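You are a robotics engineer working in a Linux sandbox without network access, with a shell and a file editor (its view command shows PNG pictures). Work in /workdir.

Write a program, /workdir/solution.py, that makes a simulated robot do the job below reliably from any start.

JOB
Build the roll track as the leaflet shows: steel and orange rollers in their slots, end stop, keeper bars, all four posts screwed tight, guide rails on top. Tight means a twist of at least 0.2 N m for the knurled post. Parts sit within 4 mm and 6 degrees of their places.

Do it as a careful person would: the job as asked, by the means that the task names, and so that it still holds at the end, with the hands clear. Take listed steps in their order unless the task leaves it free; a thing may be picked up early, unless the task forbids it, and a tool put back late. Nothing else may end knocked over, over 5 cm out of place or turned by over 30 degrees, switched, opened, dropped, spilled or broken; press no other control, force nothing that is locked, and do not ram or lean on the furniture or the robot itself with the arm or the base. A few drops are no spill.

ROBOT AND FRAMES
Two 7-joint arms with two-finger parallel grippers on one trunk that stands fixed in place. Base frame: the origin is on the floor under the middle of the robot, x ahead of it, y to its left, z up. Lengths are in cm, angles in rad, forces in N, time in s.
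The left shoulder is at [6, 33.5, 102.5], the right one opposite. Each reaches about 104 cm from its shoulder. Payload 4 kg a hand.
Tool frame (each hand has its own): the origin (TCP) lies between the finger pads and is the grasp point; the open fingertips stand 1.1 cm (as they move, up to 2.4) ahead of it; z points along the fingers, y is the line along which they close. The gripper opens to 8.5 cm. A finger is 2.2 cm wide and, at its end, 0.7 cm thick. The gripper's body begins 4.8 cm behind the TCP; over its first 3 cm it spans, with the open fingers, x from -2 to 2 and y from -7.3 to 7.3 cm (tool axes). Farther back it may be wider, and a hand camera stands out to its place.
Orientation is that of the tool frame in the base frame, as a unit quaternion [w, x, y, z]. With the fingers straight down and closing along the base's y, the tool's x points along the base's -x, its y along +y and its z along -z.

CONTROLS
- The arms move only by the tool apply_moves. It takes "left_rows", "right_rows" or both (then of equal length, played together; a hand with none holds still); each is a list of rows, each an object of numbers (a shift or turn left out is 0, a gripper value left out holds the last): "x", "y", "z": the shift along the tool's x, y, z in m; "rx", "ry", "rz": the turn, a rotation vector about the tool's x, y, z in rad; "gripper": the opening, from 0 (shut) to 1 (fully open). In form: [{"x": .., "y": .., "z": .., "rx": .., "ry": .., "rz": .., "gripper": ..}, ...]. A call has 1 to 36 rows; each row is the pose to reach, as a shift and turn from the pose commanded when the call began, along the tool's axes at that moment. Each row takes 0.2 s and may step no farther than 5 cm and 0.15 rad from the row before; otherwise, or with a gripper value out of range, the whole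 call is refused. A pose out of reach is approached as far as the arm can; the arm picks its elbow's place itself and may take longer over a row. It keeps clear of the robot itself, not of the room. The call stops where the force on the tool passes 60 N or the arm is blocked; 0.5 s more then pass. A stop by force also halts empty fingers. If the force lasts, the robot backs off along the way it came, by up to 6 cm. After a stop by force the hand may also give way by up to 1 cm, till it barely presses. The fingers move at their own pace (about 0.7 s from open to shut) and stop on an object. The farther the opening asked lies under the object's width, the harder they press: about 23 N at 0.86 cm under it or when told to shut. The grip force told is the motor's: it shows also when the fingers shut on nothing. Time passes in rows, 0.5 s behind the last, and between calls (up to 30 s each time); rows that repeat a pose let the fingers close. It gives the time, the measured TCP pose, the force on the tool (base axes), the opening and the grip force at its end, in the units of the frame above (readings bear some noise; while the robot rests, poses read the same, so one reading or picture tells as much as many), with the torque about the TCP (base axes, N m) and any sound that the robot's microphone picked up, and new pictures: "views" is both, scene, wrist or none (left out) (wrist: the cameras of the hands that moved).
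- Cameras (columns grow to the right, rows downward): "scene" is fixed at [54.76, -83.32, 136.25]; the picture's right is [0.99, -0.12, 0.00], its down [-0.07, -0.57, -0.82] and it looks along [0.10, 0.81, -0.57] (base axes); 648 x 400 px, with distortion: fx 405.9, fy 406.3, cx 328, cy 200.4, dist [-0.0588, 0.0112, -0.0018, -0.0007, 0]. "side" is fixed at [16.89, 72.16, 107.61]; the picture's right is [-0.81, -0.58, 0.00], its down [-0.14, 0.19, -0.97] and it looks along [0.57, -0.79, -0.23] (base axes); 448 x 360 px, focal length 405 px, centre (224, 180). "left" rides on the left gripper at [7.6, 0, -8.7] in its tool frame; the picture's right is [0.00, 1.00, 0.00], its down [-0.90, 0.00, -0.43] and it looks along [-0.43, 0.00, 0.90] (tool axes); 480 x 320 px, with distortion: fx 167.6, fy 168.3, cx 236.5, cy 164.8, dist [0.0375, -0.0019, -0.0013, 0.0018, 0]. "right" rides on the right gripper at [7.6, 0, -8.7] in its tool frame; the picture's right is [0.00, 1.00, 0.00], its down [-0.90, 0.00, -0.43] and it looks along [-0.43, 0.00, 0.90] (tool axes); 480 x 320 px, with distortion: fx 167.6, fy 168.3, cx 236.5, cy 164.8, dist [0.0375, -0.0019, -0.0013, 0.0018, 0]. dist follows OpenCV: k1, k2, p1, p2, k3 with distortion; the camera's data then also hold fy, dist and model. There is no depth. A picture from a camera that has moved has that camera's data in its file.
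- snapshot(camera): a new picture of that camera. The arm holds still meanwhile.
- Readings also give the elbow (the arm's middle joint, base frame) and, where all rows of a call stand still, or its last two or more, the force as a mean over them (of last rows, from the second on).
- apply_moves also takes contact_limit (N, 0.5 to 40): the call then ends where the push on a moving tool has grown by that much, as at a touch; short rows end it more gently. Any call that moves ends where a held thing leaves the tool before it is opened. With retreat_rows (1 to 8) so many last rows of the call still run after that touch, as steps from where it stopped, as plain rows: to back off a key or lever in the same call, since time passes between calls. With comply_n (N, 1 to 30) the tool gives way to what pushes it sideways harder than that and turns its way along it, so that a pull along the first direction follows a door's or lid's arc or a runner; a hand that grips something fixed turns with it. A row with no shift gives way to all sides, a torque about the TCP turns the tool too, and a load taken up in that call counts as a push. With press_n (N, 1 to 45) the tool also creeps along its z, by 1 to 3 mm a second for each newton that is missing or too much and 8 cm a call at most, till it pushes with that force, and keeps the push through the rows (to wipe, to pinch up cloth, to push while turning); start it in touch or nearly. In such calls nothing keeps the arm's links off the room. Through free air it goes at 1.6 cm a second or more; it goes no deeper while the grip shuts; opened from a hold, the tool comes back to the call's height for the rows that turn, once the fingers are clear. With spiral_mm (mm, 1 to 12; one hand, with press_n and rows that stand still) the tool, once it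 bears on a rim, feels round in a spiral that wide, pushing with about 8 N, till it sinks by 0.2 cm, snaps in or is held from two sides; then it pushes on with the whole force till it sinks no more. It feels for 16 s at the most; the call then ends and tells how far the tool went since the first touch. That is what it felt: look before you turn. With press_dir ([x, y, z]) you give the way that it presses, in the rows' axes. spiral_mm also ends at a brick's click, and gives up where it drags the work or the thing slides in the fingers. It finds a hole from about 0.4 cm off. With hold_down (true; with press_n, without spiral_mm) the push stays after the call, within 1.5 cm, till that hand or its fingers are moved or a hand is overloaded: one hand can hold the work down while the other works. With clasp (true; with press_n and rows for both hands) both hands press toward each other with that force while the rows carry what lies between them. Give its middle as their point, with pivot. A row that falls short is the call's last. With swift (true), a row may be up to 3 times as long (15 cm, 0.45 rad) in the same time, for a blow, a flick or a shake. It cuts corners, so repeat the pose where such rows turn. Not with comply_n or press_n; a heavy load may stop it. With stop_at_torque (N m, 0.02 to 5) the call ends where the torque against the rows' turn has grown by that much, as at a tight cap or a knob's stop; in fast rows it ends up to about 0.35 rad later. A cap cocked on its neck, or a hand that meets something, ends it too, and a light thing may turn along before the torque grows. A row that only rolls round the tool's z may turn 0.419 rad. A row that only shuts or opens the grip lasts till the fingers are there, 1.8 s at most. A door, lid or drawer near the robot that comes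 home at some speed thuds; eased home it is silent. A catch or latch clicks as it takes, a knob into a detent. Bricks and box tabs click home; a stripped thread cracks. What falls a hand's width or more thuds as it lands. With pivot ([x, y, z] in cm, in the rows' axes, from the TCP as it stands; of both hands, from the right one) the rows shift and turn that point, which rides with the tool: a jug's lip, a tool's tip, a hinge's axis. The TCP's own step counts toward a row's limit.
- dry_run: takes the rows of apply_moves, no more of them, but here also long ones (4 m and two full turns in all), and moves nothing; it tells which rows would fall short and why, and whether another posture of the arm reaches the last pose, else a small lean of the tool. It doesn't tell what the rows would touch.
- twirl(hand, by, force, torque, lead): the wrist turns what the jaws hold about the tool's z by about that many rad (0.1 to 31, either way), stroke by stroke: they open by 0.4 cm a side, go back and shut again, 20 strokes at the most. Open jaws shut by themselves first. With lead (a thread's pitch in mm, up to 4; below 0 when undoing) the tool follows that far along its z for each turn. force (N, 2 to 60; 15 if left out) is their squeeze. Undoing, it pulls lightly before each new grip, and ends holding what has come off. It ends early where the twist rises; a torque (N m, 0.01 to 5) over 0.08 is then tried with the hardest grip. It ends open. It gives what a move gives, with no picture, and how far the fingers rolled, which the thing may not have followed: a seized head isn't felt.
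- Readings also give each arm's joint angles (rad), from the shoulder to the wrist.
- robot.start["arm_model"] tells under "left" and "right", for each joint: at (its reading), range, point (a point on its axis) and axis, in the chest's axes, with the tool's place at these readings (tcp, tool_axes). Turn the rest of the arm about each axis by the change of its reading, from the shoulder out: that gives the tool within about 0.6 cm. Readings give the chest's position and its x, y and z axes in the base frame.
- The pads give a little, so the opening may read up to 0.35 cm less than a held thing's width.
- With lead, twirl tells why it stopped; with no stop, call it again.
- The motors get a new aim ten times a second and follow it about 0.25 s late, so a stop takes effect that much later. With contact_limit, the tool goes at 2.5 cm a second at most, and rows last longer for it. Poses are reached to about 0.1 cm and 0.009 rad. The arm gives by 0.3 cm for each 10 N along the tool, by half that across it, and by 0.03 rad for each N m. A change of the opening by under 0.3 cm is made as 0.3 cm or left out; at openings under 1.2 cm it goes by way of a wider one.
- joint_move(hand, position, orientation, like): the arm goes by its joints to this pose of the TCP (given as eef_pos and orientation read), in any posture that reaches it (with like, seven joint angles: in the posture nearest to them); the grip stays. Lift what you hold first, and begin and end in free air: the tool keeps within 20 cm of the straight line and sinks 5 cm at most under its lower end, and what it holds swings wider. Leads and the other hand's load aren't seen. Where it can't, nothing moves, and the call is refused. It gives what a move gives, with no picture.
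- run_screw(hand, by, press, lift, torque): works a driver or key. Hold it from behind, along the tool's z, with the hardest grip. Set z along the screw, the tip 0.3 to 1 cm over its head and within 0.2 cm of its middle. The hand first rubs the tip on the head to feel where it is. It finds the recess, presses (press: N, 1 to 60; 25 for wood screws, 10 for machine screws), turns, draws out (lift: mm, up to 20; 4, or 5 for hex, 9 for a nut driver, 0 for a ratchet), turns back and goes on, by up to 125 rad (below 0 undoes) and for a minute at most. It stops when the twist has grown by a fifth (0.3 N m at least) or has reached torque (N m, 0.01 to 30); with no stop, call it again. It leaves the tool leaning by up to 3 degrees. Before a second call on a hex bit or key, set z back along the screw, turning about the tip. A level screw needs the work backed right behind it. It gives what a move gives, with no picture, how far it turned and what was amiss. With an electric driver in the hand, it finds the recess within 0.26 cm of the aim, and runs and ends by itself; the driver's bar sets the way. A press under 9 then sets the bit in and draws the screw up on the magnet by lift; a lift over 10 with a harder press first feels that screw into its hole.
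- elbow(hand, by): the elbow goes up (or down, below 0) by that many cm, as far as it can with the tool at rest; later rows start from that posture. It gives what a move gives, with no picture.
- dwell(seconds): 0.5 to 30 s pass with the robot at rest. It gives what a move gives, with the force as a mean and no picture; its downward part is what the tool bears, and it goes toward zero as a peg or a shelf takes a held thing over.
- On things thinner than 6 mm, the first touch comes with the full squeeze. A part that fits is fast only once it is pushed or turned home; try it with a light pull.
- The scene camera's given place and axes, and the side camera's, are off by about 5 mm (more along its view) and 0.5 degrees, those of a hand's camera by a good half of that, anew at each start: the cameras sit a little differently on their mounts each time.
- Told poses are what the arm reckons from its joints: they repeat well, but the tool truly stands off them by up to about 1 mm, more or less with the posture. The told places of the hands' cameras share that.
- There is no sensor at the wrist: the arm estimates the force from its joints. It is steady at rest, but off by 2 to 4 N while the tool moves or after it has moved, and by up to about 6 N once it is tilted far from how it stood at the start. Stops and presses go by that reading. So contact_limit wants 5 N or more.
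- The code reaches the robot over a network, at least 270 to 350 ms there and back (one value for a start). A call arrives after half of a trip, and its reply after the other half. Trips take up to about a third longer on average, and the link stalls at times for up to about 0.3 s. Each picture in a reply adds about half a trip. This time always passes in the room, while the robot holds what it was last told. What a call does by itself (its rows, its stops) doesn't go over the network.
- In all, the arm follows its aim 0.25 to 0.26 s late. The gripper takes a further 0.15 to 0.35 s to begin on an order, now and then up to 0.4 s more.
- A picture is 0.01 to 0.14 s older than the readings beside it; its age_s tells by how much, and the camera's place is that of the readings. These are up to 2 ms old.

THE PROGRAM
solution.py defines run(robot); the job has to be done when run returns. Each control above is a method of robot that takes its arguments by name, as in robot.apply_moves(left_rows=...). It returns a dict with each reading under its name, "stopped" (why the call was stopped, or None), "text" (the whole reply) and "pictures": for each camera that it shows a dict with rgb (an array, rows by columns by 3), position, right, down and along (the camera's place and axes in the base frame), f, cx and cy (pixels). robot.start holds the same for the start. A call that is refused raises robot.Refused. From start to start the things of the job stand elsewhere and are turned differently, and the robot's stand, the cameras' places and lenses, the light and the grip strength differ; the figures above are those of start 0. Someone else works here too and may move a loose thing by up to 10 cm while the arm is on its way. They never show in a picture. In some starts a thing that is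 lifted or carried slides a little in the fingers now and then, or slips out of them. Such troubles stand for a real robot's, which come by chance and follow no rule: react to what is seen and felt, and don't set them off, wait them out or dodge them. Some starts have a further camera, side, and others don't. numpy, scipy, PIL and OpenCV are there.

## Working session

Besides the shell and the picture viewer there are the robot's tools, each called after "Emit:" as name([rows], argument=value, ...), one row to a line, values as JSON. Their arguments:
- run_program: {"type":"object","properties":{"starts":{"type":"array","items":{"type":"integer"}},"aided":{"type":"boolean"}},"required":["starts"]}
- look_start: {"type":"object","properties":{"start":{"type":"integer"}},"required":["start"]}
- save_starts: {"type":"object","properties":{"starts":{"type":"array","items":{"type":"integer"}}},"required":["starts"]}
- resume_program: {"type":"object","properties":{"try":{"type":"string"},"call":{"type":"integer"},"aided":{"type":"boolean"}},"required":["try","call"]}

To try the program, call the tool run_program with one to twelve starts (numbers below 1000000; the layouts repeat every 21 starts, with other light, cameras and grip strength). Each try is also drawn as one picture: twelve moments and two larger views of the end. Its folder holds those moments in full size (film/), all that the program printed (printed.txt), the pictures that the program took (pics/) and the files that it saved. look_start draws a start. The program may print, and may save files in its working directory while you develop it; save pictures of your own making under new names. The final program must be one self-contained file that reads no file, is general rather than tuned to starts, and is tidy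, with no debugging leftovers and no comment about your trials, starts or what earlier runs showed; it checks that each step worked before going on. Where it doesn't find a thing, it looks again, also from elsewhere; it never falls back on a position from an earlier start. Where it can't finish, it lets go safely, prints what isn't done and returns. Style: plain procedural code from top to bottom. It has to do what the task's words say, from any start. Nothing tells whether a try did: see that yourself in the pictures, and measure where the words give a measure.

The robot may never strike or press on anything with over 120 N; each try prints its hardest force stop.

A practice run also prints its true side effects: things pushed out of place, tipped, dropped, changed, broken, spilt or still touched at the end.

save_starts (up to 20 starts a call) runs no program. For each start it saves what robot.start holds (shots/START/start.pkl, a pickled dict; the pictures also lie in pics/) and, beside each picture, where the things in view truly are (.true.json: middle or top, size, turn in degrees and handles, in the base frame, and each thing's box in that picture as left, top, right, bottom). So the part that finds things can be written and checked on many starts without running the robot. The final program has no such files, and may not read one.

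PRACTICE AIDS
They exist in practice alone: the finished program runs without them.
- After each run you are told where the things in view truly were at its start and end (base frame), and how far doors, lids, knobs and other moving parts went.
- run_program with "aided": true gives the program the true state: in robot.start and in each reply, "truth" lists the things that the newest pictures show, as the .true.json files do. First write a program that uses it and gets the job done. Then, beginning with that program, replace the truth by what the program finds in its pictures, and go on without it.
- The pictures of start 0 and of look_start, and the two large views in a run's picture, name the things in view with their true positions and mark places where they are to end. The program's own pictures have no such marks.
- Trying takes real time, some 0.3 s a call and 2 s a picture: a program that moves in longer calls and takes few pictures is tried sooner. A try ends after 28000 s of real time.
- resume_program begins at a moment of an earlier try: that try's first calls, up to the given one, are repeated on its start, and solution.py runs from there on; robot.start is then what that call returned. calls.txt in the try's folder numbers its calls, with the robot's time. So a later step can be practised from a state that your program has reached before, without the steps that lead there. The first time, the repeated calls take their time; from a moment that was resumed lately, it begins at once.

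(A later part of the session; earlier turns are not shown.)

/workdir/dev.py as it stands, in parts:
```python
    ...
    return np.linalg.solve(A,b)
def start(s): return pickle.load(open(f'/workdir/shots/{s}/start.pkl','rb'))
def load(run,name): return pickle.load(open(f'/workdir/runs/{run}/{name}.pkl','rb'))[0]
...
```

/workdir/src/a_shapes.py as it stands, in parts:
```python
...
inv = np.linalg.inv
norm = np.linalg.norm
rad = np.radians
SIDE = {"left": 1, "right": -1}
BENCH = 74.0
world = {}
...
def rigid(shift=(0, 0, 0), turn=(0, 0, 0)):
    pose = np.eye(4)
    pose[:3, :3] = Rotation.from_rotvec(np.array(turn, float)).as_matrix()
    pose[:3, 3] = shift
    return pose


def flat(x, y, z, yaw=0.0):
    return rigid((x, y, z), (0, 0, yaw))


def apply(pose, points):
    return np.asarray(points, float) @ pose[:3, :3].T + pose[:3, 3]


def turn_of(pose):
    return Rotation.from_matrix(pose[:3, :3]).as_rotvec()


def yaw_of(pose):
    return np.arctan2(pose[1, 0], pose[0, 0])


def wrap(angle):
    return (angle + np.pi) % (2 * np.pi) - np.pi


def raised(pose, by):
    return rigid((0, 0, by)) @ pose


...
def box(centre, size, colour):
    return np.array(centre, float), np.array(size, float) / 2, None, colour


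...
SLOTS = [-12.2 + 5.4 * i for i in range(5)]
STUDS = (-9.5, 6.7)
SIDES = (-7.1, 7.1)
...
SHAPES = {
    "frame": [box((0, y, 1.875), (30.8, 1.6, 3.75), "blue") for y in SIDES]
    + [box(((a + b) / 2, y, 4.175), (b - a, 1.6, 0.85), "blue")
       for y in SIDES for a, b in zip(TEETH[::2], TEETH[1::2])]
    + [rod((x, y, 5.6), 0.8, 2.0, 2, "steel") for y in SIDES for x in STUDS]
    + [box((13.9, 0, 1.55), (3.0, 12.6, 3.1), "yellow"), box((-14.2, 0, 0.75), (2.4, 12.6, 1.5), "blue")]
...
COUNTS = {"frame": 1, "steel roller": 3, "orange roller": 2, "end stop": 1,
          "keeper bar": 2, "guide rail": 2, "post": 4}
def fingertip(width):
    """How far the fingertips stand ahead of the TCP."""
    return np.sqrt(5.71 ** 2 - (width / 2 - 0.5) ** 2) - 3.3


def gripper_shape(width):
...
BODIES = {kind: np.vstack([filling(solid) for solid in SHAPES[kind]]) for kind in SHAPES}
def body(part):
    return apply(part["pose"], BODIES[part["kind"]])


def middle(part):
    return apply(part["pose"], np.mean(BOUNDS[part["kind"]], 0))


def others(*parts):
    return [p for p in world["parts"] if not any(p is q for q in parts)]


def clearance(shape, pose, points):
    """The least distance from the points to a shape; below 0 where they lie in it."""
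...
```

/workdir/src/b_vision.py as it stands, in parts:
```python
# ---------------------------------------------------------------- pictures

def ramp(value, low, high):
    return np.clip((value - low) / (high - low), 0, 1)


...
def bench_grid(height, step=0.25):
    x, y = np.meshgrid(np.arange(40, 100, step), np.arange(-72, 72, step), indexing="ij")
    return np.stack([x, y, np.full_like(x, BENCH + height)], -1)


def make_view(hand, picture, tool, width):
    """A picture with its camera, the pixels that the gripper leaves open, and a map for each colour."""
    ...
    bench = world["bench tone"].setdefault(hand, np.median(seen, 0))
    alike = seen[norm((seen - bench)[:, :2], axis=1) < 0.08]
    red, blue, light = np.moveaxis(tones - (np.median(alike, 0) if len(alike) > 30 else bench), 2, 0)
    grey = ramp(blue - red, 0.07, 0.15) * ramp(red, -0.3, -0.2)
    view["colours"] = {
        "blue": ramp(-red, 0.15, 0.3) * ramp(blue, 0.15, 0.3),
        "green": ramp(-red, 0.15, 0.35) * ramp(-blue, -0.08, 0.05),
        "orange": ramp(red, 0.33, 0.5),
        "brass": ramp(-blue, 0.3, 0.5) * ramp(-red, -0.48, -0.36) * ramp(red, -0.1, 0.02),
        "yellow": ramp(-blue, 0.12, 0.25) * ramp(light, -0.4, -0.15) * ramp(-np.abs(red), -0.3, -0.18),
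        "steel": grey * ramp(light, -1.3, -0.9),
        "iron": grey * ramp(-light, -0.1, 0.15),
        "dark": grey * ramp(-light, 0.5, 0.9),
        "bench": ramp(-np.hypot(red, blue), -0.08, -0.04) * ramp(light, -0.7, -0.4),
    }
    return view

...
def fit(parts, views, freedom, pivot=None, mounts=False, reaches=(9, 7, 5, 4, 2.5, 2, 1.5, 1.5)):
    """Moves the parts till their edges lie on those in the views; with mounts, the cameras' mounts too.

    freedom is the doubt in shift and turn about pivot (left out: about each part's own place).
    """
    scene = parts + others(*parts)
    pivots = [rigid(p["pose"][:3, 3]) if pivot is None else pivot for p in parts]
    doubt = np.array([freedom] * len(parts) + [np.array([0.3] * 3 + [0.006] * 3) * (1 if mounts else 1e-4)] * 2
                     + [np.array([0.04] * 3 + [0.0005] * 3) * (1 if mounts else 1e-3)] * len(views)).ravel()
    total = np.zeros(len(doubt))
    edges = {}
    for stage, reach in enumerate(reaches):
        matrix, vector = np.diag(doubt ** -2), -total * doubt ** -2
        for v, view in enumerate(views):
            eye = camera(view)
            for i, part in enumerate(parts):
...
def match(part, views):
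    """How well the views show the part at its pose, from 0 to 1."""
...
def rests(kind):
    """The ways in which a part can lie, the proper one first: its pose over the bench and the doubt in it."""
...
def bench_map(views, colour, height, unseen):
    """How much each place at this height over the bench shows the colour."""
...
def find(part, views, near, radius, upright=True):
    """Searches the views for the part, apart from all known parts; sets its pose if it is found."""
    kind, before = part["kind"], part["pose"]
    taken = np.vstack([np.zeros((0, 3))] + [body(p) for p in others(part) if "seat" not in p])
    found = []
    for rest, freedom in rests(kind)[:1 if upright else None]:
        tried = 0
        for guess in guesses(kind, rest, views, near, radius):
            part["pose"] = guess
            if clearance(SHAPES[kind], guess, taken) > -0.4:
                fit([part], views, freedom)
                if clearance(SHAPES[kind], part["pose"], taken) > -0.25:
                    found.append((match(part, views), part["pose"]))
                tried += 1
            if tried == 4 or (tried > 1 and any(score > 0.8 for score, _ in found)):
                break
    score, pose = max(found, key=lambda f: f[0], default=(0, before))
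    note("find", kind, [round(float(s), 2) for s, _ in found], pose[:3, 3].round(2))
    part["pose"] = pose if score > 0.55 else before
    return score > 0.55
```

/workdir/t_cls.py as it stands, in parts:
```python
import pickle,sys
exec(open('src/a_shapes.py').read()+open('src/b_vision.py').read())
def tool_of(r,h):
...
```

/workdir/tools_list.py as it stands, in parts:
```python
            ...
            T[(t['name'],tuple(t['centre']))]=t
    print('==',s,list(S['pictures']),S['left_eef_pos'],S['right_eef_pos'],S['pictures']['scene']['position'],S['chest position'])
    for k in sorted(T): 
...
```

```bash
cd /workdir; python3 - <<'EOF'
b=open('src/b_vision.py').read()
b=b.replace('"brass": ramp(-blue, 0.3, 0.5) *','"brass": ramp(0.3 * light - blue, 0.15, 0.35) *')
b=b.replace("[np.array([0.3] * 3 + [0.006] * 3) *","[np.array([0.25, 0.25, 0.6] + [0.006] * 3) *")
b=b.replace("return score > 0.55","return score > 0.45").replace("if score > 0.55 else","if score > 0.45 else")
open('src/b_vision.py','w').write(b)
import pickle,json
S=pickle.load(open('shots/3/start.pkl','rb'));print({k:v for k,v in S.items() if k not in('pictures','text','arm_model')})
print([ (j['range']) for j in S['arm_model']['left']['joints']] if 'joints' in S['arm_model']['left'] else S['arm_model']['left'])
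import numpy as np
for s in range(21):
    T=json.load(open(f'shots/{s}/pics/000_scene.true.json'))['things']
    print(s,[(t['name'][:7],t['centre'],t['yaw'])+((t['size'],) if s==0 else ()) for t in T if t['name'] in('track frame',) or 'lea' in t['name']], pickle.load(open(f'shots/{s}/start.pkl','rb'))['chest position'])
EOF
cat runs/007_start3/calls.txt | head; ls runs/006_start0/film
```

```text
{'stopped': None, 'clock': 0.0, 'left_eef_pos': [44.3, 12.26, 104.13], 'left_orientation': [0.0, 0.0, 1.0, 0.0], 'left_ft_force': [0.0, 0.0, 0.0], 'left_ft_torque': [0.0, 0.0, 0.0], 'left_width': 8.51, 'left_grasp_force': 0.1, 'left_joint angles': [0.124, 0.365, -0.534, 1.48, 0.187, 1.349, 2.471], 'left_elbow': [20.7, 31.79, 141.9], 'right_eef_pos': [48.13, -25.27, 99.45], 'right_orientation': [0.0, 0.0, 1.0, 0.001], 'right_ft_force': [0.0, 0.0, 0.0], 'right_ft_torque': [0.0, 0.0, 0.0], 'right_width': 8.51, 'right_grasp_force': 0.1, 'right_joint angles': [-0.56, 0.628, -1.234, 1.6, 0.604, 1.351, 2.391], 'right_elbow': [26.0, -46.7, 136.9], 'chest position': [0.01, -0.01, 102.47], 'chest axes': [[1.0, 0.0004, 0.0], [-0.0004, 1.0, 0.0], [0.0, 0.0, 1.0]]}
{'at': [0.12374, 0.36477, -0.5332, 1.47934, 0.1871, 1.34862, 2.47174], 'range': [[-3.05433, 3.05433], [-2.19911, 2.19911], [-3.05433, 3.05433], [0.03491, 2.53073], [-3.05433, 3.05433], [-2.04204, 2.04204], [-3.05433, 3.05433]], 'point': [[6.0, 33.0, -12.84], [6.07, 33.53, 0.0], [13.59, 33.24, 19.65], [20.67, 31.81, 39.42], [36.24, 18.68, 34.94], [44.34, 12.26, 32.61], [44.32, 12.25, 15.86]], 'axis': [[0.0, 0.0, -1.0], [0.1234, 0.9924, 0.0], [0.3539, -0.044, 0.9342], [0.5776, 0.796, -0.1813], [0.7649, -0.6053, -0.2205], [0.6206, 0.7842, 0.0001], [-0.0001, 0.0002, -1.0]], 'slides': [False, False, False, False, False, False, False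], 'tcp': [44.32, 12.25, 1.66], 'tool_axes': [[-1.0, -0.0004, 0.0001], [-0.0004, 1.0, 0.0002], [-0.0001, 0.0002, -1.0]]}
0 [('track f', [75.7, 1.3, 77.3], -97.0, [30.8, 15.8, 6.6])] [0.0, 0.01, 102.48]
1 [('track f', [76.4, -1.2, 77.3], -81.0)] [-0.01, -0.0, 102.5]
2 [('track f', [76.3, -0.2, 77.3], -82.0)] [0.0, 0.01, 102.5]
3 [('track f', [78.2, 0.1, 77.3], -89.0)] [0.01, -0.01, 102.47]
4 [('track f', [71.9, -0.2, 77.3], -91.0)] [0.01, 0.0, 102.48]
5 [('track f', [72.3, -0.2, 77.3], -93.0)] [-0.0, 0.01, 102.49]
6 [('track f', [74.6, 0.2, 77.3], -77.0)] [-0.0, -0.01, 102.48]
7 [('track f', [75.8, -1.0, 77.3], -82.0)] [0.01, 0.03, 102.49]
8 [('track f', [73.3, 1.1, 77.3], -95.0)] [-0.01, -0.01, 102.48]
9 [('track f', [77.8, 0.0, 77.3], -80.0)] [-0.01, 0.0, 102.46]
10 [('track f', [76.7, -0.1, 77.3], -94.0)] [-0.01, 0.0, 102.48]
11 [('track f', [72.6, -2.3, 77.3], -93.0)] [0.01, 0.02, 102.47]
12 [('track f', [78.9, -0.9, 77.3], -90.0)] [-0.01, 0.01, 102.49]
13 [('track f', [75.7, 0.7, 77.3], -96.0)] [-0.02, 0.0, 102.5]
14 [('track f', [74.1, 0.0, 77.3], -97.0)] [-0.01, -0.02, 102.48]
15 [('track f', [71.6, 2.2, 77.3], -89.0)] [-0.0, 0.0, 102.48]
16 [('track f', [78.0, 2.3, 77.3], -94.0)] [0.0, 0.01, 102.47]
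17 [('track f', [75.9, 0.9, 77.3], -76.0)] [-0.01, 0.0, 102.48]
18 [('track f', [73.0, -0.9, 77.3], -92.0)] [0.0, -0.01, 102.48]
19 [('track f', [72.6, -0.7, 77.3], -88.0)] [0.0, 0.01, 102.5]
20 [('track f', [75.1, 0.9, 77.3], -79.0)] [-0.01, 0.01, 102.47]
1 2.3 s apply_moves
2 6.1 s apply_moves
3 9.9 s apply_moves
4 12.5 s apply_moves
00_0s.png
01_12s.png
02_23s.png
03_29s.png
04_40s.png
05_51s.png
06_62s.png
07_72s.png
08_83s.png
09_90s.png
10_101s.png
11_108s.png
```

View /workdir/runs/006_start0/film.png

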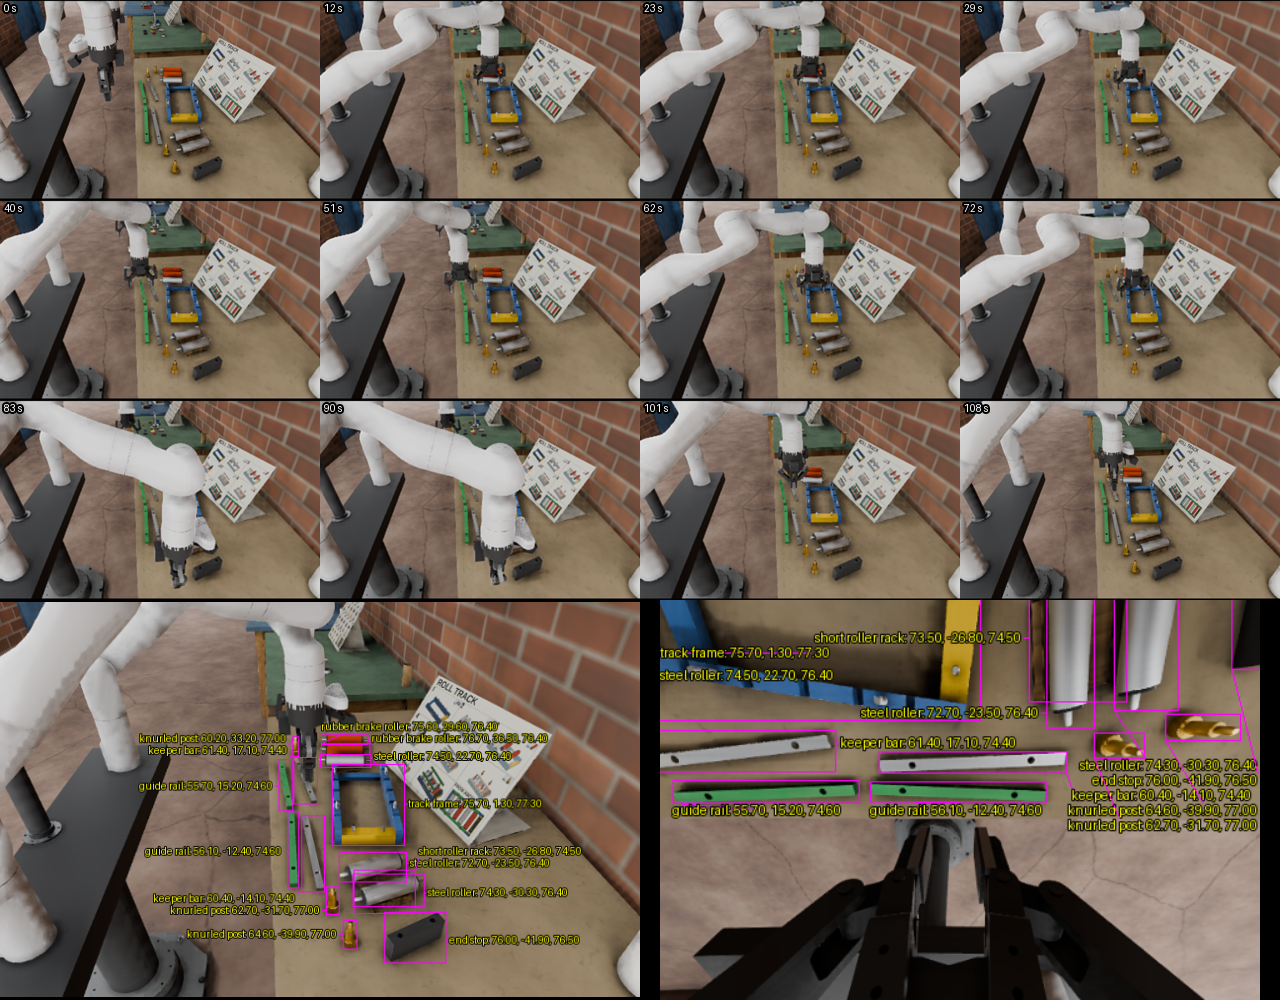

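```bash
cd /workdir; cat > src/c_arms.py <<'EOF'
# ---------------------------------------------------------------- arms

def call(control, **arguments):
    """Sends one order to the robot and keeps the poses of the tools and of the held part up to date."""
    return read(getattr(world["robot"], control)(**arguments))


def read(reply):
    world["reply"] = reply
    for hand in SIDE:
        w, x, y, z = reply[hand + "_orientation"]
        world["tool"][hand] = rigid(reply[hand + "_eef_pos"], Rotation.from_quat([x, y, z, w]).as_rotvec())
    for part in world["parts"]:
        if "hand" in part:
            part["pose"] = world["tool"][part["hand"]] @ part["grip"]
    return reply


def opening(hand):
    return world["reply"][hand + "_width"]


def look(hand):
    picture = call("snapshot", camera=hand)["pictures"][hand]
    return make_view(hand, picture, world["tool"][hand], opening(hand))


def tool_pose(point, yaw, lean, width=8.5):
    """The tool with its fingertips at point; its camera stands out toward yaw, and its wrist leans the other way."""
    return flat(*point, yaw) @ rigid(turn=(0, -lean, 0)) @ rigid(turn=(np.pi, 0, 0)) @ rigid((0, 0, -fingertip(width)))


def in_reach(hand, pose):
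    shoulder = np.array(world["reply"]["chest position"]) + (6, 33.5 * SIDE[hand], 0)
    return norm(apply(pose, (0, 0, -31)) - shoulder) < 72


def easy_yaw(hand, yaw):
    """Whether the wrist takes this yaw without nearing its limits."""
    return abs(wrap(yaw + SIDE[hand] * rad(45))) < rad(105)


def move(goals, width=None, pace=3.0, **options):
    """Eases the hands to their goal poses; tells whether they got there without a stop."""
    starts = dict(world["tool"])
    ways = {hand: inv(starts[hand]) @ goal for hand, goal in goals.items()}
    count = int(np.ceil(max(max(norm(way[:3, 3]) / pace, norm(turn_of(way)) / 0.095, 2) for way in ways.values())))
    shares = np.arange(count + 1) / count
    shares = shares if "contact_limit" in options else shares ** 2 * (3 - 2 * shares)
    for first in range(0, count, 36):
        rows = {}
        for hand, way in ways.items():
            path = [rigid(way[:3, 3] * share, turn_of(way) * share) for share in shares[first:first + 37]]
            rows[hand + "_rows"] = [row(inv(path[0]) @ pose, width) for pose in path[1:]]
        reply = call("apply_moves", **rows, **options)
        if reply["stopped"] or any("out of reach" in key for key in reply):
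            return False
    return True


def row(step, width=None):
    values = dict(zip(("x", "y", "z", "rx", "ry", "rz"), np.r_[step[:3, 3] / 100, turn_of(step)].tolist()))
    return values if width is None else {**values, "gripper": float(np.clip(width / 8.5, 0, 1))}


def set_opening(hand, width):
    call("apply_moves", **{hand + "_rows": [row(np.eye(4), width)]})
    return opening(hand)


def headroom(hand):
    """How far the hand and its load are above everything that stands on the bench."""
    tool = world["tool"][hand]
    load = [p for p in world["parts"] if p.get("hand") == hand]
    lowest = min([apply(tool, (0, 0, 2.5))[2] - 0.5] + [body(p)[:, 2].min() for p in load])
    return lowest - max([BENCH + 6.6] + [body(p)[:, 2].max() for p in others(*load)])


def lift(hand):
    room = headroom(hand)
    return room > 1.2 or move({hand: raised(world["tool"][hand], 1.8 - room)}, pace=1.5)


def travel(hand, goal, width=None):
    """Takes the hand over everything on the bench to goal, or to the place above it."""
    other = "left" if hand == "right" else "right"
    if SIDE[other] * world["tool"][other][1, 3] < 34 or world["tool"][other][0, 3] > 56:
        retire(other)
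    if not lift(hand):
        return False
    here = world["tool"][hand]
    floor = here[2, 3] - headroom(hand) + 1.8
    return move({hand: raised(goal, max(0.0, floor - goal[2, 3]))}, width)


def rest_pose(hand):
    return tool_pose((48, 42 * SIDE[hand], BENCH + 24), -SIDE[hand] * rad(45), rad(10))


def retire(hand):
    lift(hand)
    move({hand: rest_pose(hand)})


EOF
cat > src/d_job.py <<'EOF'
# ---------------------------------------------------------------- the survey

def survey():
    """Finds all parts from several sides, and learns how the hand cameras sit on their mounts."""
    views = []
    for index, (x, y, z, yaw, lean) in enumerate(SURVEY):
        goals = {hand: tool_pose((x, y * side, BENCH + z), -side * rad(yaw), rad(lean)) for hand, side in SIDE.items()}
        if index == 0:
            for hand, goal in goals.items():
                x, y, z, w = Rotation.from_matrix(goal[:3, :3]).as_quat().tolist()
                call("joint_move", hand=hand, position=goal[:3, 3].tolist(), orientation=[w, x, y, z],
                     like=[0.0, 0.8, -0.4, 1.0, 0.2, 1.35, 2.0])
        else:
            move(goals)
        views += [look(hand) for hand in SIDE]
    for kinds in (("frame", "keeper bar", "guide rail"), ("orange roller", "end stop", "steel roller", "post")):
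        for kind in kinds:
            for _ in range(COUNTS[kind]):
                part = {"kind": kind, "pose": np.eye(4)}
                if find(part, views, np.array([65, 0]), 70):
                    world["parts"].append(part)
        fit(world["parts"], views, (1, 1, 0.005, 1e-4, 1e-4, 0.1), mounts=True, reaches=(4, 4, 2.5, 2.5, 2, 1.5, 1.5, 1.5))
    note("mounts", [(h, m[:3, 3].round(2), turn_of(m).round(4)) for h, m in world["mount"].items()], len(world["parts"]))
    world["free"] = bench_map(views, "bench", 0, 0.0) > 0.5
    world["frame"] = parts_of("frame")[0]


SURVEY = [(66, 24, 21, 150, 0), (66, 22, 19, 90, 10), (63, 20, 19, 0, 20), (56, 42, 22, 0, 15)]


def parts_of(kind):
    return [part for part in world["parts"] if part["kind"] == kind]


def track(part, views):
    """Measures a part anew where it was, or else near by; tells whether it is there."""
    before = part["pose"]
    fit([part], views, rests(part["kind"])[0][1])
    score = match(part, views)
    note("track", part["kind"], round(score, 2), (part["pose"] - before)[:3, 3].round(2), round(np.degrees(wrap(yaw_of(part["pose"]) - yaw_of(before))), 2))
    if score > 0.6:
        return True
    part["pose"] = before
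    return find(part, views, middle(part), 13)


# ---------------------------------------------------------------- taking and setting down

# Width between the pads, height of the fingertips over the part's origin, and leans of the tool in degrees.
GRIPS = {"frame": (1.6, 1.5, (20, 30, 40)), "steel roller": (3.6, -0.7, (15, 20, 25)),
         "orange roller": (3.6, -0.7, (15, 20, 25)), "end stop": (2.2, 3.0, (15, 25, 35)),
         "keeper bar": (1.6, 0.4, (10,)), "guide rail": (1.6, 0.45, (10,)), "post": (2.6, 0.65, (0,))}
CAMERA_BODY = box((8.0, 0, -10.5), (4.0, 16.0, 4.5), "hand")


def plan_grip(part, hands):
    """The hand, tool pose and opening that take the part with the most room around the fingers."""
    kind = part["kind"]
    width, height, leans = GRIPS[kind]
    centre = apply(part["pose"], (1.3, SIDES[0], height) if kind == "frame" else (0, 0, height))
    around = np.vstack([body(p) for p in others(part)])
    around = around[norm(around - centre, axis=1) < 24]
    along = part["pose"][:3, 0]
    plans = []
    for hand in hands:
        yaws = -SIDE[hand] * rad(np.arange(-45, 136, 15)) if kind == "post" else yaw_of(part["pose"]) + np.array([0, np.pi])
        for yaw in yaws:
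            for lean in leans:
                for shift in (0, 2, -2, 4, -4, 6, -6) if kind in ("keeper bar", "guide rail") else (0,):
                    pose = tool_pose(centre + shift * along, yaw, rad(lean), width)
                    if not easy_yaw(hand, yaw) or not in_reach(hand, raised(pose, 9)):
                        continue
                    for gap in (1.6, 1.0):
                        shape = gripper_shape(width + gap) + [CAMERA_BODY]
                        room = min(clearance(shape, raised(pose, up), around) for up in (0, 2, 4))
                        cost = (0.03 * abs(shift) + 0.002 * lean + 0.02 * abs(wrap(yaw + SIDE[hand] * rad(45)))
                                - 0.2 * gap - min(room, 0.5) - 0.01 * SIDE[hand] * centre[1])
                        plans.append((cost, room, hand, pose, width + gap))
    cost, room, hand, pose, wide = min(plans, key=lambda plan: plan[0])
    note("plan", kind, hand, round(room, 2), wide, pose[:3, 3].round(2), round(np.degrees(yaw_of(pose))))
    return hand, pose, wide


def grasp(part, hands):
    """Looks at the part from just above, comes down on it and shuts the fingers. Gives the hand that holds it."""
    width = GRIPS[part["kind"]][0]
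    for _ in range(5):
        hand, pose, wide = plan_grip(part, hands)
        travel(hand, pose, wide)
        if not track(part, [look(hand)]):
            raise RuntimeError("the %s is lost" % part["kind"])
        again, pose, wider = plan_grip(part, hands)
        way = inv(world["tool"][hand]) @ raised(pose, world["tool"][hand][2, 3] - pose[2, 3])
        if again != hand or norm(way[:3, 3]) > 1.5 or norm(turn_of(way)) > 0.3:
            continue
        move({hand: world["tool"][hand] @ way}, wider)
        if move({hand: pose}, pace=0.5, contact_limit=8):
            if -0.5 < set_opening(hand, 0) - width < 0.25:
                return hand
            set_opening(hand, wider)
        lift(hand)
    raise RuntimeError("the %s could not be gripped" % part["kind"])


def holds(part):
    return -0.5 < opening(part["hand"]) - GRIPS[part["kind"]][0] < 0.25


def pick(part, hands):
    hand = grasp(part, hands)
    part["hand"], part["grip"] = hand, inv(world["tool"][hand]) @ part["pose"]
    return hand


def measure_grip(part, view):
    """Measures how the part sits in the fingers."""
    tool = world["tool"][part["hand"]]
    before = part["grip"]
    fit([part], [view], (0.5, 0.1, 0.1, 0.01, 0.02, 0.01), tool @ rigid((0, 0, 1.8)))
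    part["grip"] = inv(tool) @ part["pose"]
    score = match(part, [view])
    note("grip", part["kind"], round(score, 2), (part["grip"] - before)[:3, 3].round(2), np.degrees(turn_of(part["grip"] @ inv(before))).round(2))
    return score > 0.5


def tool_for(part, target):
    """The tool pose that puts the held part at target, whichever way round suits the wrist."""
    hand = part["hand"]
    turns = np.arange(0, 360, 15 if part["kind"] == "post" else 180)
    if "roller" in part["kind"]:
        part["grip"] = inv(world["tool"][hand]) @ part["pose"]
    poses = [target @ flat(0, 0, 0, rad(turn)) @ inv(part["grip"]) for turn in turns]
    return min(poses, key=lambda pose: abs(wrap(yaw_of(pose) + SIDE[hand] * rad(45))))


def release(part, by=1.0):
    hand = part["hand"]
    del part["hand"], part["grip"]
    set_opening(hand, GRIPS[part["kind"]][0] + by)
    return hand


def parking_place(part, hand):
    """A free stretch of bench toward this hand's end, clear of the other parts."""
    around = np.vstack([body(p) for p in others(part)])
    room = cv2.distanceTransform(world["free"].astype(np.uint8), cv2.DIST_L2, 5) / 4
    places = []
    for x in np.arange(58, 74, 2.0):
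        for y in np.arange(24, 62, 1.0):
            pose = flat(x, SIDE[hand] * y, BENCH)
            cells = np.round((apply(pose, BODIES[part["kind"]])[:, :2] - bench_grid(0)[0, 0, :2]) * 4).astype(int)
            free = room[cells[:, 0], cells[:, 1]].min()
            if free > 0.5:
                gap = clearance(SHAPES[part["kind"]], pose, around)
                places.append((min(gap, 3.5) + min(free, 2.0) + 0.02 * y - 0.01 * x, pose))
    return max(places, key=lambda place: place[0])[1]


def park(part):
    hand = pick(part, list(SIDE))
    place = parking_place(part, hand)
    travel(hand, tool_for(part, place))
    measure_grip(part, look(hand))
    move({hand: tool_for(part, raised(place, 1.0))}, pace=1.5)
    move({hand: tool_for(part, raised(place, -0.1))}, pace=0.3, contact_limit=6)
    release(part)
    part["pose"] = place
    lift(hand)


# ---------------------------------------------------------------- the frame

def work_place():
    """Where the frame stands for the work: square to the robot, just inside the bench's near edge."""
    grid = bench_grid(0)
    lane = world["free"][:, np.abs(grid[0, :, 1]) < 30]
    edge = grid[np.argmax(lane.mean(1) > 0.5), 0, 0]
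    frame = world["frame"]["pose"]
    note("edge", edge)
    return flat(edge + 9.8, np.clip(frame[1, 3], -1.5, 1.0), BENCH, np.copysign(np.pi / 2, yaw_of(frame)))


def in_the_way(goal):
    frame = world["frame"]["pose"]
    way = inv(frame) @ goal
    hull = [box((0, 0, 2), (30.8, 15.8, 8), "blue")]
    return [part for part in others(world["frame"])
            if min(clearance(hull, frame @ rigid(way[:3, 3] * s, turn_of(way) * s), body(part))
                   for s in np.linspace(0.2, 1, 9)) < 0.6]


def draw_frame_near():
    frame = world["frame"]
    goal = world["work place"]
    hand = grasp(frame, list(SIDE))
    grip = inv(world["tool"][hand]) @ frame["pose"]
    aim = goal @ inv(grip)
    aim[2, 3] = world["tool"][hand][2, 3]
    move({hand: aim}, pace=0.8)
    lag = inv(aim) @ world["tool"][hand]
    move({hand: world["tool"][hand] @ lag})
    frame["pose"] = flat(*(world["tool"][hand] @ grip)[:2, 3], BENCH, yaw_of(world["tool"][hand] @ grip))
    set_opening(hand, 4.0)
    lift(hand)
    track(frame, [look(hand)])


# ---------------------------------------------------------------- fitting parts into the frame

def line_up(part, seat, height):
    """Holds the part this high over its seat, going by one picture that shows both."""
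    hand, frame = part["hand"], world["frame"]
    for _ in range(3):
        view = look(hand)
        measure_grip(part, view)
        before = frame["pose"]
        fit([frame], [view], (0.3, 0.3, 0.05, 1e-4, 1e-4, 0.02))
        note("frame", round(match(frame, [view]), 2), (frame["pose"] - before)[:3, 3].round(2), round(np.degrees(wrap(yaw_of(frame["pose"]) - yaw_of(before))), 2))
        goal = tool_for(part, raised(frame["pose"] @ seat, height))
        far = norm((inv(world["tool"][hand]) @ goal)[:3, 3]) > 0.6
        for _ in range(3):
            error = inv(world["tool"][hand]) @ goal
            if norm(error[:3, 3]) + 8 * norm(turn_of(error)) < 0.05:
                break
            move({hand: goal}, pace=1.0)
        note("lined", error[:3, 3].round(3), turn_of(error).round(4))
        if not far:
            break


def bring(part, seat, height, hands):
    hand = pick(part, hands)
    goal = tool_for(part, raised(world["frame"]["pose"] @ seat, height))
    travel(hand, goal)
    measure_grip(part, look(hand))
    move({hand: tool_for(part, raised(world["frame"]["pose"] @ seat, height + 0.4))}, pace=1.0)
    line_up(part, seat, height)
    return hand


def height_over(part, seat):
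    return part["pose"][2, 3] - (world["frame"]["pose"] @ seat)[2, 3]


def lower(part, seat, height):
    hand = part["hand"]
    move({hand: raised(world["tool"][hand], height - height_over(part, seat))}, pace=0.25, contact_limit=6)
    note("lowered", round(height_over(part, seat), 2), world["reply"]["stopped"], world["reply"][hand + "_ft_force"])
    return height_over(part, seat) < height + 0.3


def fit_part(part, seat, hover, end, hands):
    hand = bring(part, seat, hover, hands)
    if not lower(part, seat, end):
        tool = world["tool"][hand]
        call("apply_moves", **{hand + "_rows": [row(np.eye(4))] * 3}, press_n=8, spiral_mm=3, press_dir=(-tool[2, :3]).tolist())
        note("spiral", round(height_over(part, seat), 2))
    release(part, 0.7)
    part["seat"], part["pose"] = seat, world["frame"]["pose"] @ seat
    lift(hand)
    track(part, [look(hand)])


def screw_post(part, seat):
    hand = bring(part, seat, 1.7, list(SIDE))
    call("apply_moves", **{hand + "_rows": [row(np.eye(4))] * 3}, press_n=8, spiral_mm=3)
    note("spiral", round(height_over(part, seat), 2))
    for _ in range(3):
        call("twirl", hand=hand, by=6.3, lead=1.25, torque=0.35)
        note("twirl", round(height_over(part, seat), 2))


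EOF
cat > src/devtail.py <<'EOF'

# ================= dev only
import pickle, os, sys, time, traceback
LOG = open('log.txt', 'a')
def note(*a):
    with np.printoptions(suppress=True, linewidth=200):
        print(*a, file=LOG, flush=True)
class Rec:
    def __init__(s, robot, n): s.robot, s.n = robot, n; s.start = robot.start; s.Refused = robot.Refused
    def __getattr__(s, name):
        def f(**kw):
            if name == 'snapshot':
                pickle.dump(state(), open('w%04d.pkl' % (s.n + 1), 'wb'))
            r = getattr(s.robot, name)(**kw); s.n += 1
            hs = [h for h in SIDE if h + '_rows' in kw or kw.get('hand') == h or kw.get('camera') == h]
            opt = {k: v for k, v in kw.items() if 'rows' not in k and k not in ('hand', 'position', 'orientation', 'like', 'press_dir')}
            note(' #%d %.0fs %s' % (s.n, r['clock'], name), opt or '', *['%s n%d %s F%s w%.2f' % (h[0], len(kw.get(h + '_rows', '')), r[h + '_eef_pos'], r[h + '_ft_force'], r[h + '_width']) for h in hs if name != 'snapshot'], r['stopped'] or '', *[k for k in r if 'reach' in k])
            if name == 'twirl' or 'spiral_mm' in kw or r['stopped'] or 'sound' in r['text']:
                note('   TEXT', ' | '.join(l for l in r['text'].split('\n') if not l.startswith(('left_', 'right_', 'chest', 'clock')) and 'joints allow' not in l))
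            if name == 'snapshot':
                pickle.dump(r, open('r%04d.pkl' % s.n, 'wb'))
            return r
        return f
def state():
    return {k: v for k, v in world.items() if k not in ('robot', 'reply')}
def steps():
    yield 'survey', survey
    def plan():
        world['home'] = world['frame']['pose']; world['work place'] = work_place()
        world['queue'] = sorted(in_the_way(world['work place']), key=lambda p: (middle(p)[1] > 0, middle(p)[0]))
        note('queue', [p['kind'] for p in world['queue']])
    yield 'plan', plan
    for i in range(4): yield 'park%d' % i, lambda: park(world['queue'][i])
    yield 'draw', draw_frame_near
    def nearest(kind, seat):
        return min([p for p in parts_of(kind) if 'seat' not in p], key=lambda p: abs(middle(p)[1] - (world['frame']['pose'] @ seat)[1, 3] - (30 if kind != 'post' else 0)))
    def one(kind, seat, hover, end): fit_part(nearest(kind, seat), seat, hover, end, list(SIDE))
    for k, i in (('steel roller', 0), ('steel roller', 1), ('steel roller', 3), ('orange roller', 2), ('orange roller', 4)):
        yield 'roller%d' % i, lambda: one(k, flat(SLOTS[i], 0, 4.15, np.pi / 2), 2.2, -0.1)
    yield 'stop', lambda: one('end stop', flat(13.9, 0, 3.1, np.pi / 2), 2.5, 0.0)
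    for y in SIDES[::-1]: yield 'keeper', lambda: one('keeper bar', flat(-1.4, y, 4.6), 2.6, 1.15)
    for y in SIDES[::-1]:
        for x in STUDS: yield 'post', lambda: screw_post(nearest('post', flat(x, y, 5.5)), flat(x, y, 5.5))
def run(robot):
    n, first = 0, 0
    world.update({'mount': {h: np.eye(4) for h in SIDE}, 'bench tone': {}, 'parts': [], 'tool': {}})
    if robot.start['clock'] > 0:
        n, first, w = pickle.load(open('/workdir/resume.pkl', 'rb')); world.update(w)
    world['robot'] = rec = Rec(robot, n); read(robot.start)
    try:
        for i, (name, f) in enumerate(steps()):
            if i < first: continue
            note('== step', i, name, 'after call', rec.n)
            pickle.dump((rec.n, i, state()), open('cp%02d.pkl' % i, 'wb'))
            if i >= STOP: break
            f()
    except Exception:
        note(traceback.format_exc()); print(traceback.format_exc()[-600:])
EOF
cat > mk.sh <<'EOF'
#!/bin/bash
cd /workdir; cat src/a_shapes.py src/b_vision.py src/c_arms.py src/d_job.py src/devtail.py > solution.py; echo "STOP=${1:-99}" >> solution.py; python3 -m py_compile solution.py
EOF
chmod +x mk.sh; ./mk.sh 8
```

```text
(no output)
```

Emit:
run_program(starts=[0,8])

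```text
start 0: the program ran to its end; ended at 6 s after 3 calls; force stops 0; side effects: none; picture: runs/008_start0/film.png
truly, at the start (base frame, cm): track frame middle [75.7, 1.3, 77.3], turned -97.0 degrees; steel roller middle [74.5, 22.7, 76.4], turned -99.0 degrees; steel roller middle [74.3, -30.3, 76.4], turned -77.0 degrees; rubber brake roller middle [76.7, 36.5, 76.4], turned -99.0 degrees; steel roller middle [72.7, -23.5, 76.4], turned -77.0 degrees; rubber brake roller middle [75.6, 29.6, 76.4], turned -99.0 degrees; end stop middle [76.0, -41.9, 76.5], turned -71.0 degrees; keeper bar middle [61.4, 17.1, 74.4], turned -82.0 degrees; guide rail middle [55.7, 15.2, 74.6], turned -87.0 degrees; keeper bar middle [60.4, -14.1, 74.4], turned -88.0 degrees; guide rail middle [56.1, -12.4, 74.6], turned -92.0 degrees; knurled post middle [65.6, 38.8, 77.0], turned -103.0 degrees; knurled post middle [64.6, -39.9, 77.0], turned -75.0 degrees; knurled post middle [60.2, 33.2, 77.0], turned -106.0 degrees; knurled post middle [62.7, -31.7, 77.0], turned -68.0 degrees; short roller rack middle [73.5, -26.8, 74.5], turned -77.0 degrees
truly, at the end (base frame, cm): track frame middle [75.7, 1.3, 77.3], turned -97.0 degrees; steel roller middle [74.5, 22.7, 76.4], turned -99.0 degrees; steel roller middle [74.3, -30.3, 76.4], turned -77.0 degrees; rubber brake roller middle [76.7, 36.5, 76.4], turned -99.0 degrees; steel roller middle [72.7, -23.5, 76.4], turned -77.0 degrees; rubber brake roller middle [75.6, 29.6, 76.4], turned -99.0 degrees; end stop middle [76.0, -41.9, 76.5], turned -71.0 degrees; keeper bar middle [61.4, 17.1, 74.4], turned -82.0 degrees; guide rail middle [55.7, 15.2, 74.6], turned -87.0 degrees; keeper bar middle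 [60.4, -14.1, 74.4], turned -88.0 degrees; guide rail middle [56.1, -12.4, 74.6], turned -92.0 degrees; knurled post middle [65.6, 38.8, 77.0], turned -103.0 degrees; knurled post middle [64.6, -39.9, 77.0], turned -75.0 degrees; knurled post middle [60.2, 33.2, 77.0], turned -106.0 degrees; knurled post middle [62.7, -31.7, 77.0], turned -68.0 degrees; short roller rack middle [73.5, -26.8, 74.5], turned -77.0 degrees
d)["pictures"][hand]
              ~~~~^^^^^^^^^^^^^^^^^^^^^^^^^
  File "solution.py", line 488, in call
    return read(getattr(world["robot"], control)(**arguments))
                ~~~~~~~~~~~~~~~~~~~~~~~~~~~~~~~~^^^^^^^^^^^^^
  File "solution.py", line 876, in f
    note(' #%d %.0fs %s' % (s.n, r['clock'], name), opt or '', *['%s n%d %s F%s w%.2f' % (h[0], len(kw.get(h + '_rows', '')), r[h + '_eef_pos'], r[h + '_ft_force'], r[h + '_width']) for h in hs if name != 'snapshot'], r['stopped'] or '', *[k for k in r if 'reach' in k])
                                 ~^^^^^^^^^
KeyError: 'clock'

start 8: the program ran to its end; ended at 18 s after 3 calls; force stops 0; side effects: none; picture: runs/008_start8/film.png
truly, at the start (base frame, cm): track frame middle [73.3, 1.1, 77.3], turned -95.0 degrees; steel roller middle [73.6, 24.5, 76.4], turned -110.0 degrees; steel roller middle [71.9, -26.9, 76.4], turned -95.0 degrees; rubber brake roller middle [78.3, 37.7, 76.4], turned -110.0 degrees; steel roller middle [72.5, -20.0, 76.4], turned -95.0 degrees; rubber brake roller middle [75.9, 31.1, 76.4], turned -110.0 degrees; end stop middle [75.9, -36.3, 76.5], turned -111.0 degrees; keeper bar middle [60.6, 15.7, 74.4], turned -88.0 degrees; guide rail middle [54.0, 14.9, 74.6], turned -91.0 degrees; keeper bar middle [59.7, -12.1, 74.4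], turned -91.0 degrees; guide rail middle [54.2, -14.3, 74.6], turned -88.0 degrees; knurled post middle [54.9, 35.0, 77.0], turned -76.0 degrees; knurled post middle [58.2, -35.1, 77.0], turned -71.0 degrees; knurled post middle [63.4, 32.1, 77.0], turned -104.0 degrees; knurled post middle [66.2, -35.5, 77.0], turned -94.0 degrees; short roller rack middle [72.2, -23.3, 74.5], turned -95.0 degrees
truly, at the end (base frame, cm): track frame middle [73.3, 1.1, 77.3], turned -95.0 degrees; steel roller middle [73.6, 24.5, 76.4], turned -110.0 degrees; steel roller middle [71.9, -26.9, 76.4], turned -95.0 degrees; rubber brake roller middle [78.3, 37.7, 76.4], turned -110.0 degrees; steel roller middle [72.5, -20.0, 76.4], turned -95.0 degrees; rubber brake roller middle [75.9, 31.1, 76.4], turned -110.0 degrees; end stop middle [75.9, -36.3, 76.5], turned -111.0 degrees; keeper bar middle [60.6, 15.7, 74.4], turned -88.0 degrees; guide rail middle [54.0, 14.9, 74.6], turned -91.0 degrees; keeper bar middle [59.7, -12.1, 74.4], turned -91.0 degrees; guide rail middle [54.2, -14.3, 74.6], turned -88.0 degrees; knurled post middle [54.9, 35.0, 77.0], turned -76.0 degrees; knurled post middle [58.2, -35.1, 77.0], turned -71.0 degrees; knurled post middle [63.4, 32.1, 77.0], turned -104.0 degrees; knurled post middle [66.2, -35.5, 77.0], turned -94.0 degrees; short roller rack middle [72.2, -23.3, 74.5], turned -95.0 degrees
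d)["pictures"][hand]
              ~~~~^^^^^^^^^^^^^^^^^^^^^^^^^
  File "solution.py", line 488, in call
    return read(getattr(world["robot"], control)(**arguments))
                ~~~~~~~~~~~~~~~~~~~~~~~~~~~~~~~~^^^^^^^^^^^^^
  File "solution.py", line 876, in f
    note(' #%d %.0fs %s' % (s.n, r['clock'], name), opt or '', *['%s n%d %s F%s w%.2f' % (h[0], len(kw.get(h + '_rows', '')), r[h + '_eef_pos'], r[h + '_ft_force'], r[h + '_width']) for h in hs if name != 'snapshot'], r['stopped'] or '', *[k for k in r if 'reach' in k])
                                 ~^^^^^^^^^
KeyError: 'clock'
```

```bash
cd /workdir; python3 - <<'EOF'
c=open('src/c_arms.py').read()
c=c.replace('''call("snapshot", camera=hand)["pictures"][hand]''','''call("apply_moves", **{hand + "_rows": [row(np.eye(4))]}, views="wrist")["pictures"][hand]''')
open('src/c_arms.py','w').write(c)
d=open('src/devtail.py').read()
d=d.replace("if name == 'snapshot':","if 'views' in kw:").replace(" for h in hs if name != 'snapshot']"," for h in hs]")
open('src/devtail.py','w').write(d)
EOF
./mk.sh 8; cat runs/008_start8/log.txt | head -4; cat runs/008_start8/calls.txt
```

```text
== step 0 survey after call 0
 #1 14s joint_move  l n0 [65.99, 24.03, 96.03] F[-0.9, 0.4, 0.0] w8.53 
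 #2 17s joint_move  r n0 [66.03, -24.02, 95.9] F[0.2, -0.6, -0.2] w8.53 
Traceback (most recent call last):
1 14.4 s joint_move
2 17.3 s joint_move
3 17.7 s snapshot
```

Emit:
run_program(starts=[0,8])

```text
start 0: the program ran to its end; ended at 210 s after 89 calls; force stops 0; side effects: none; picture: runs/009_start0/film.png
truly, at the start (base frame, cm): track frame middle [75.7, 1.3, 77.3], turned -97.0 degrees; steel roller middle [74.5, 22.7, 76.4], turned -99.0 degrees; steel roller middle [74.3, -30.3, 76.4], turned -77.0 degrees; rubber brake roller middle [76.7, 36.5, 76.4], turned -99.0 degrees; steel roller middle [72.7, -23.5, 76.4], turned -77.0 degrees; rubber brake roller middle [75.6, 29.6, 76.4], turned -99.0 degrees; end stop middle [76.0, -41.9, 76.5], turned -71.0 degrees; keeper bar middle [61.4, 17.1, 74.4], turned -82.0 degrees; guide rail middle [55.7, 15.2, 74.6], turned -87.0 degrees; keeper bar middle [60.4, -14.1, 74.4], turned -88.0 degrees; guide rail middle [56.1, -12.4, 74.6], turned -92.0 degrees; knurled post middle [65.6, 38.8, 77.0], turned -103.0 degrees; knurled post middle [64.6, -39.9, 77.0], turned -75.0 degrees; knurled post middle [60.2, 33.2, 77.0], turned -106.0 degrees; knurled post middle [62.7, -31.7, 77.0], turned -68.0 degrees; short roller rack middle [73.5, -26.8, 74.5], turned -77.0 degrees
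truly, at the end (base frame, cm): track frame middle [62.2, 1.6, 77.3], turned -89.0 degrees; steel roller middle [62.0, 13.8, 78.0], turned -89.0 degrees; steel roller middle [74.3, -30.3, 76.4], turned -77.0 degrees; rubber brake roller middle [76.7, 36.4, 76.4], turned -99.0 degrees; steel roller middle [72.7, -23.5, 76.4], turned -77.0 degrees; rubber brake roller middle [75.6, 29.5, 76.4], turned -99.0 degrees; end stop middle [76.0, -41.9, 76.5], turned -71.0 degrees; keeper bar middle [66.1, 55.0, 74.4], turned 0.0 degrees; guide rail middle [66.1, 61.1, 74.6], turned 0.0 degrees; keeper bar middle [66.2, -52.1, 74.4], turned -180.0 degrees; guide rail middle [66.1, -57.0, 74.6], turned 180.0 degrees; knurled post middle [65.6, 38.8, 77.0], turned -103.0 degrees; knurled post middle [64.6, -39.9, 77.0], turned -75.0 degrees; knurled post middle [60.2, 33.2, 77.0], turned -106.0 degrees; knurled post middle [62.7, -31.7, 77.0], turned -68.0 degrees; long roller rack middle [75.6, 29.7, 74.5], turned -99.0 degrees

start 8: the program ran to its end; ended at 245 s after 96 calls; force stops 0; side effects: none; picture: runs/009_start8/film.png
truly, at the start (base frame, cm): track frame middle [73.3, 1.1, 77.3], turned -95.0 degrees; steel roller middle [73.6, 24.5, 76.4], turned -110.0 degrees; steel roller middle [71.9, -26.9, 76.4], turned -95.0 degrees; rubber brake roller middle [78.3, 37.7, 76.4], turned -110.0 degrees; steel roller middle [72.5, -20.0, 76.4], turned -95.0 degrees; rubber brake roller middle [75.9, 31.1, 76.4], turned -110.0 degrees; end stop middle [75.9, -36.3, 76.5], turned -111.0 degrees; keeper bar middle [60.6, 15.7, 74.4], turned -88.0 degrees; guide rail middle [54.0, 14.9, 74.6], turned -91.0 degrees; keeper bar middle [59.7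, -12.1, 74.4], turned -91.0 degrees; guide rail middle [54.2, -14.3, 74.6], turned -88.0 degrees; knurled post middle [54.9, 35.0, 77.0], turned -76.0 degrees; knurled post middle [58.2, -35.1, 77.0], turned -71.0 degrees; knurled post middle [63.4, 32.1, 77.0], turned -104.0 degrees; knurled post middle [66.2, -35.5, 77.0], turned -94.0 degrees; short roller rack middle [72.2, -23.3, 74.5], turned -95.0 degrees
truly, at the end (base frame, cm): track frame middle [61.8, 1.4, 77.3], turned -89.0 degrees; steel roller middle [61.7, 13.6, 78.0], turned -89.0 degrees; steel roller middle [71.9, -26.9, 76.4], turned -95.0 degrees; rubber brake roller middle [78.3, 37.7, 76.4], turned -110.0 degrees; steel roller middle [72.5, -20.0, 76.4], turned -95.0 degrees; rubber brake roller middle [75.9, 31.1, 76.4], turned -110.0 degrees; end stop middle [75.9, -36.3, 76.5], turned -111.0 degrees; keeper bar middle [66.2, 54.8, 74.4], turned 0.0 degrees; guide rail middle [66.3, 60.8, 74.6], turned 0.0 degrees; keeper bar middle [65.9, -55.0, 74.4], turned 180.0 degrees; guide rail middle [66.0, -61.0, 74.6], turned 180.0 degrees; knurled post middle [54.9, 35.0, 77.0], turned -76.0 degrees; knurled post middle [58.2, -35.1, 77.0], turned -71.0 degrees; knurled post middle [63.4, 32.1, 77.0], turned -104.0 degrees; knurled post middle [66.2, -35.5, 77.0], turned -94.0 degrees; long roller rack middle [76.0, 31.2, 74.5], turned -110.0 degrees
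```

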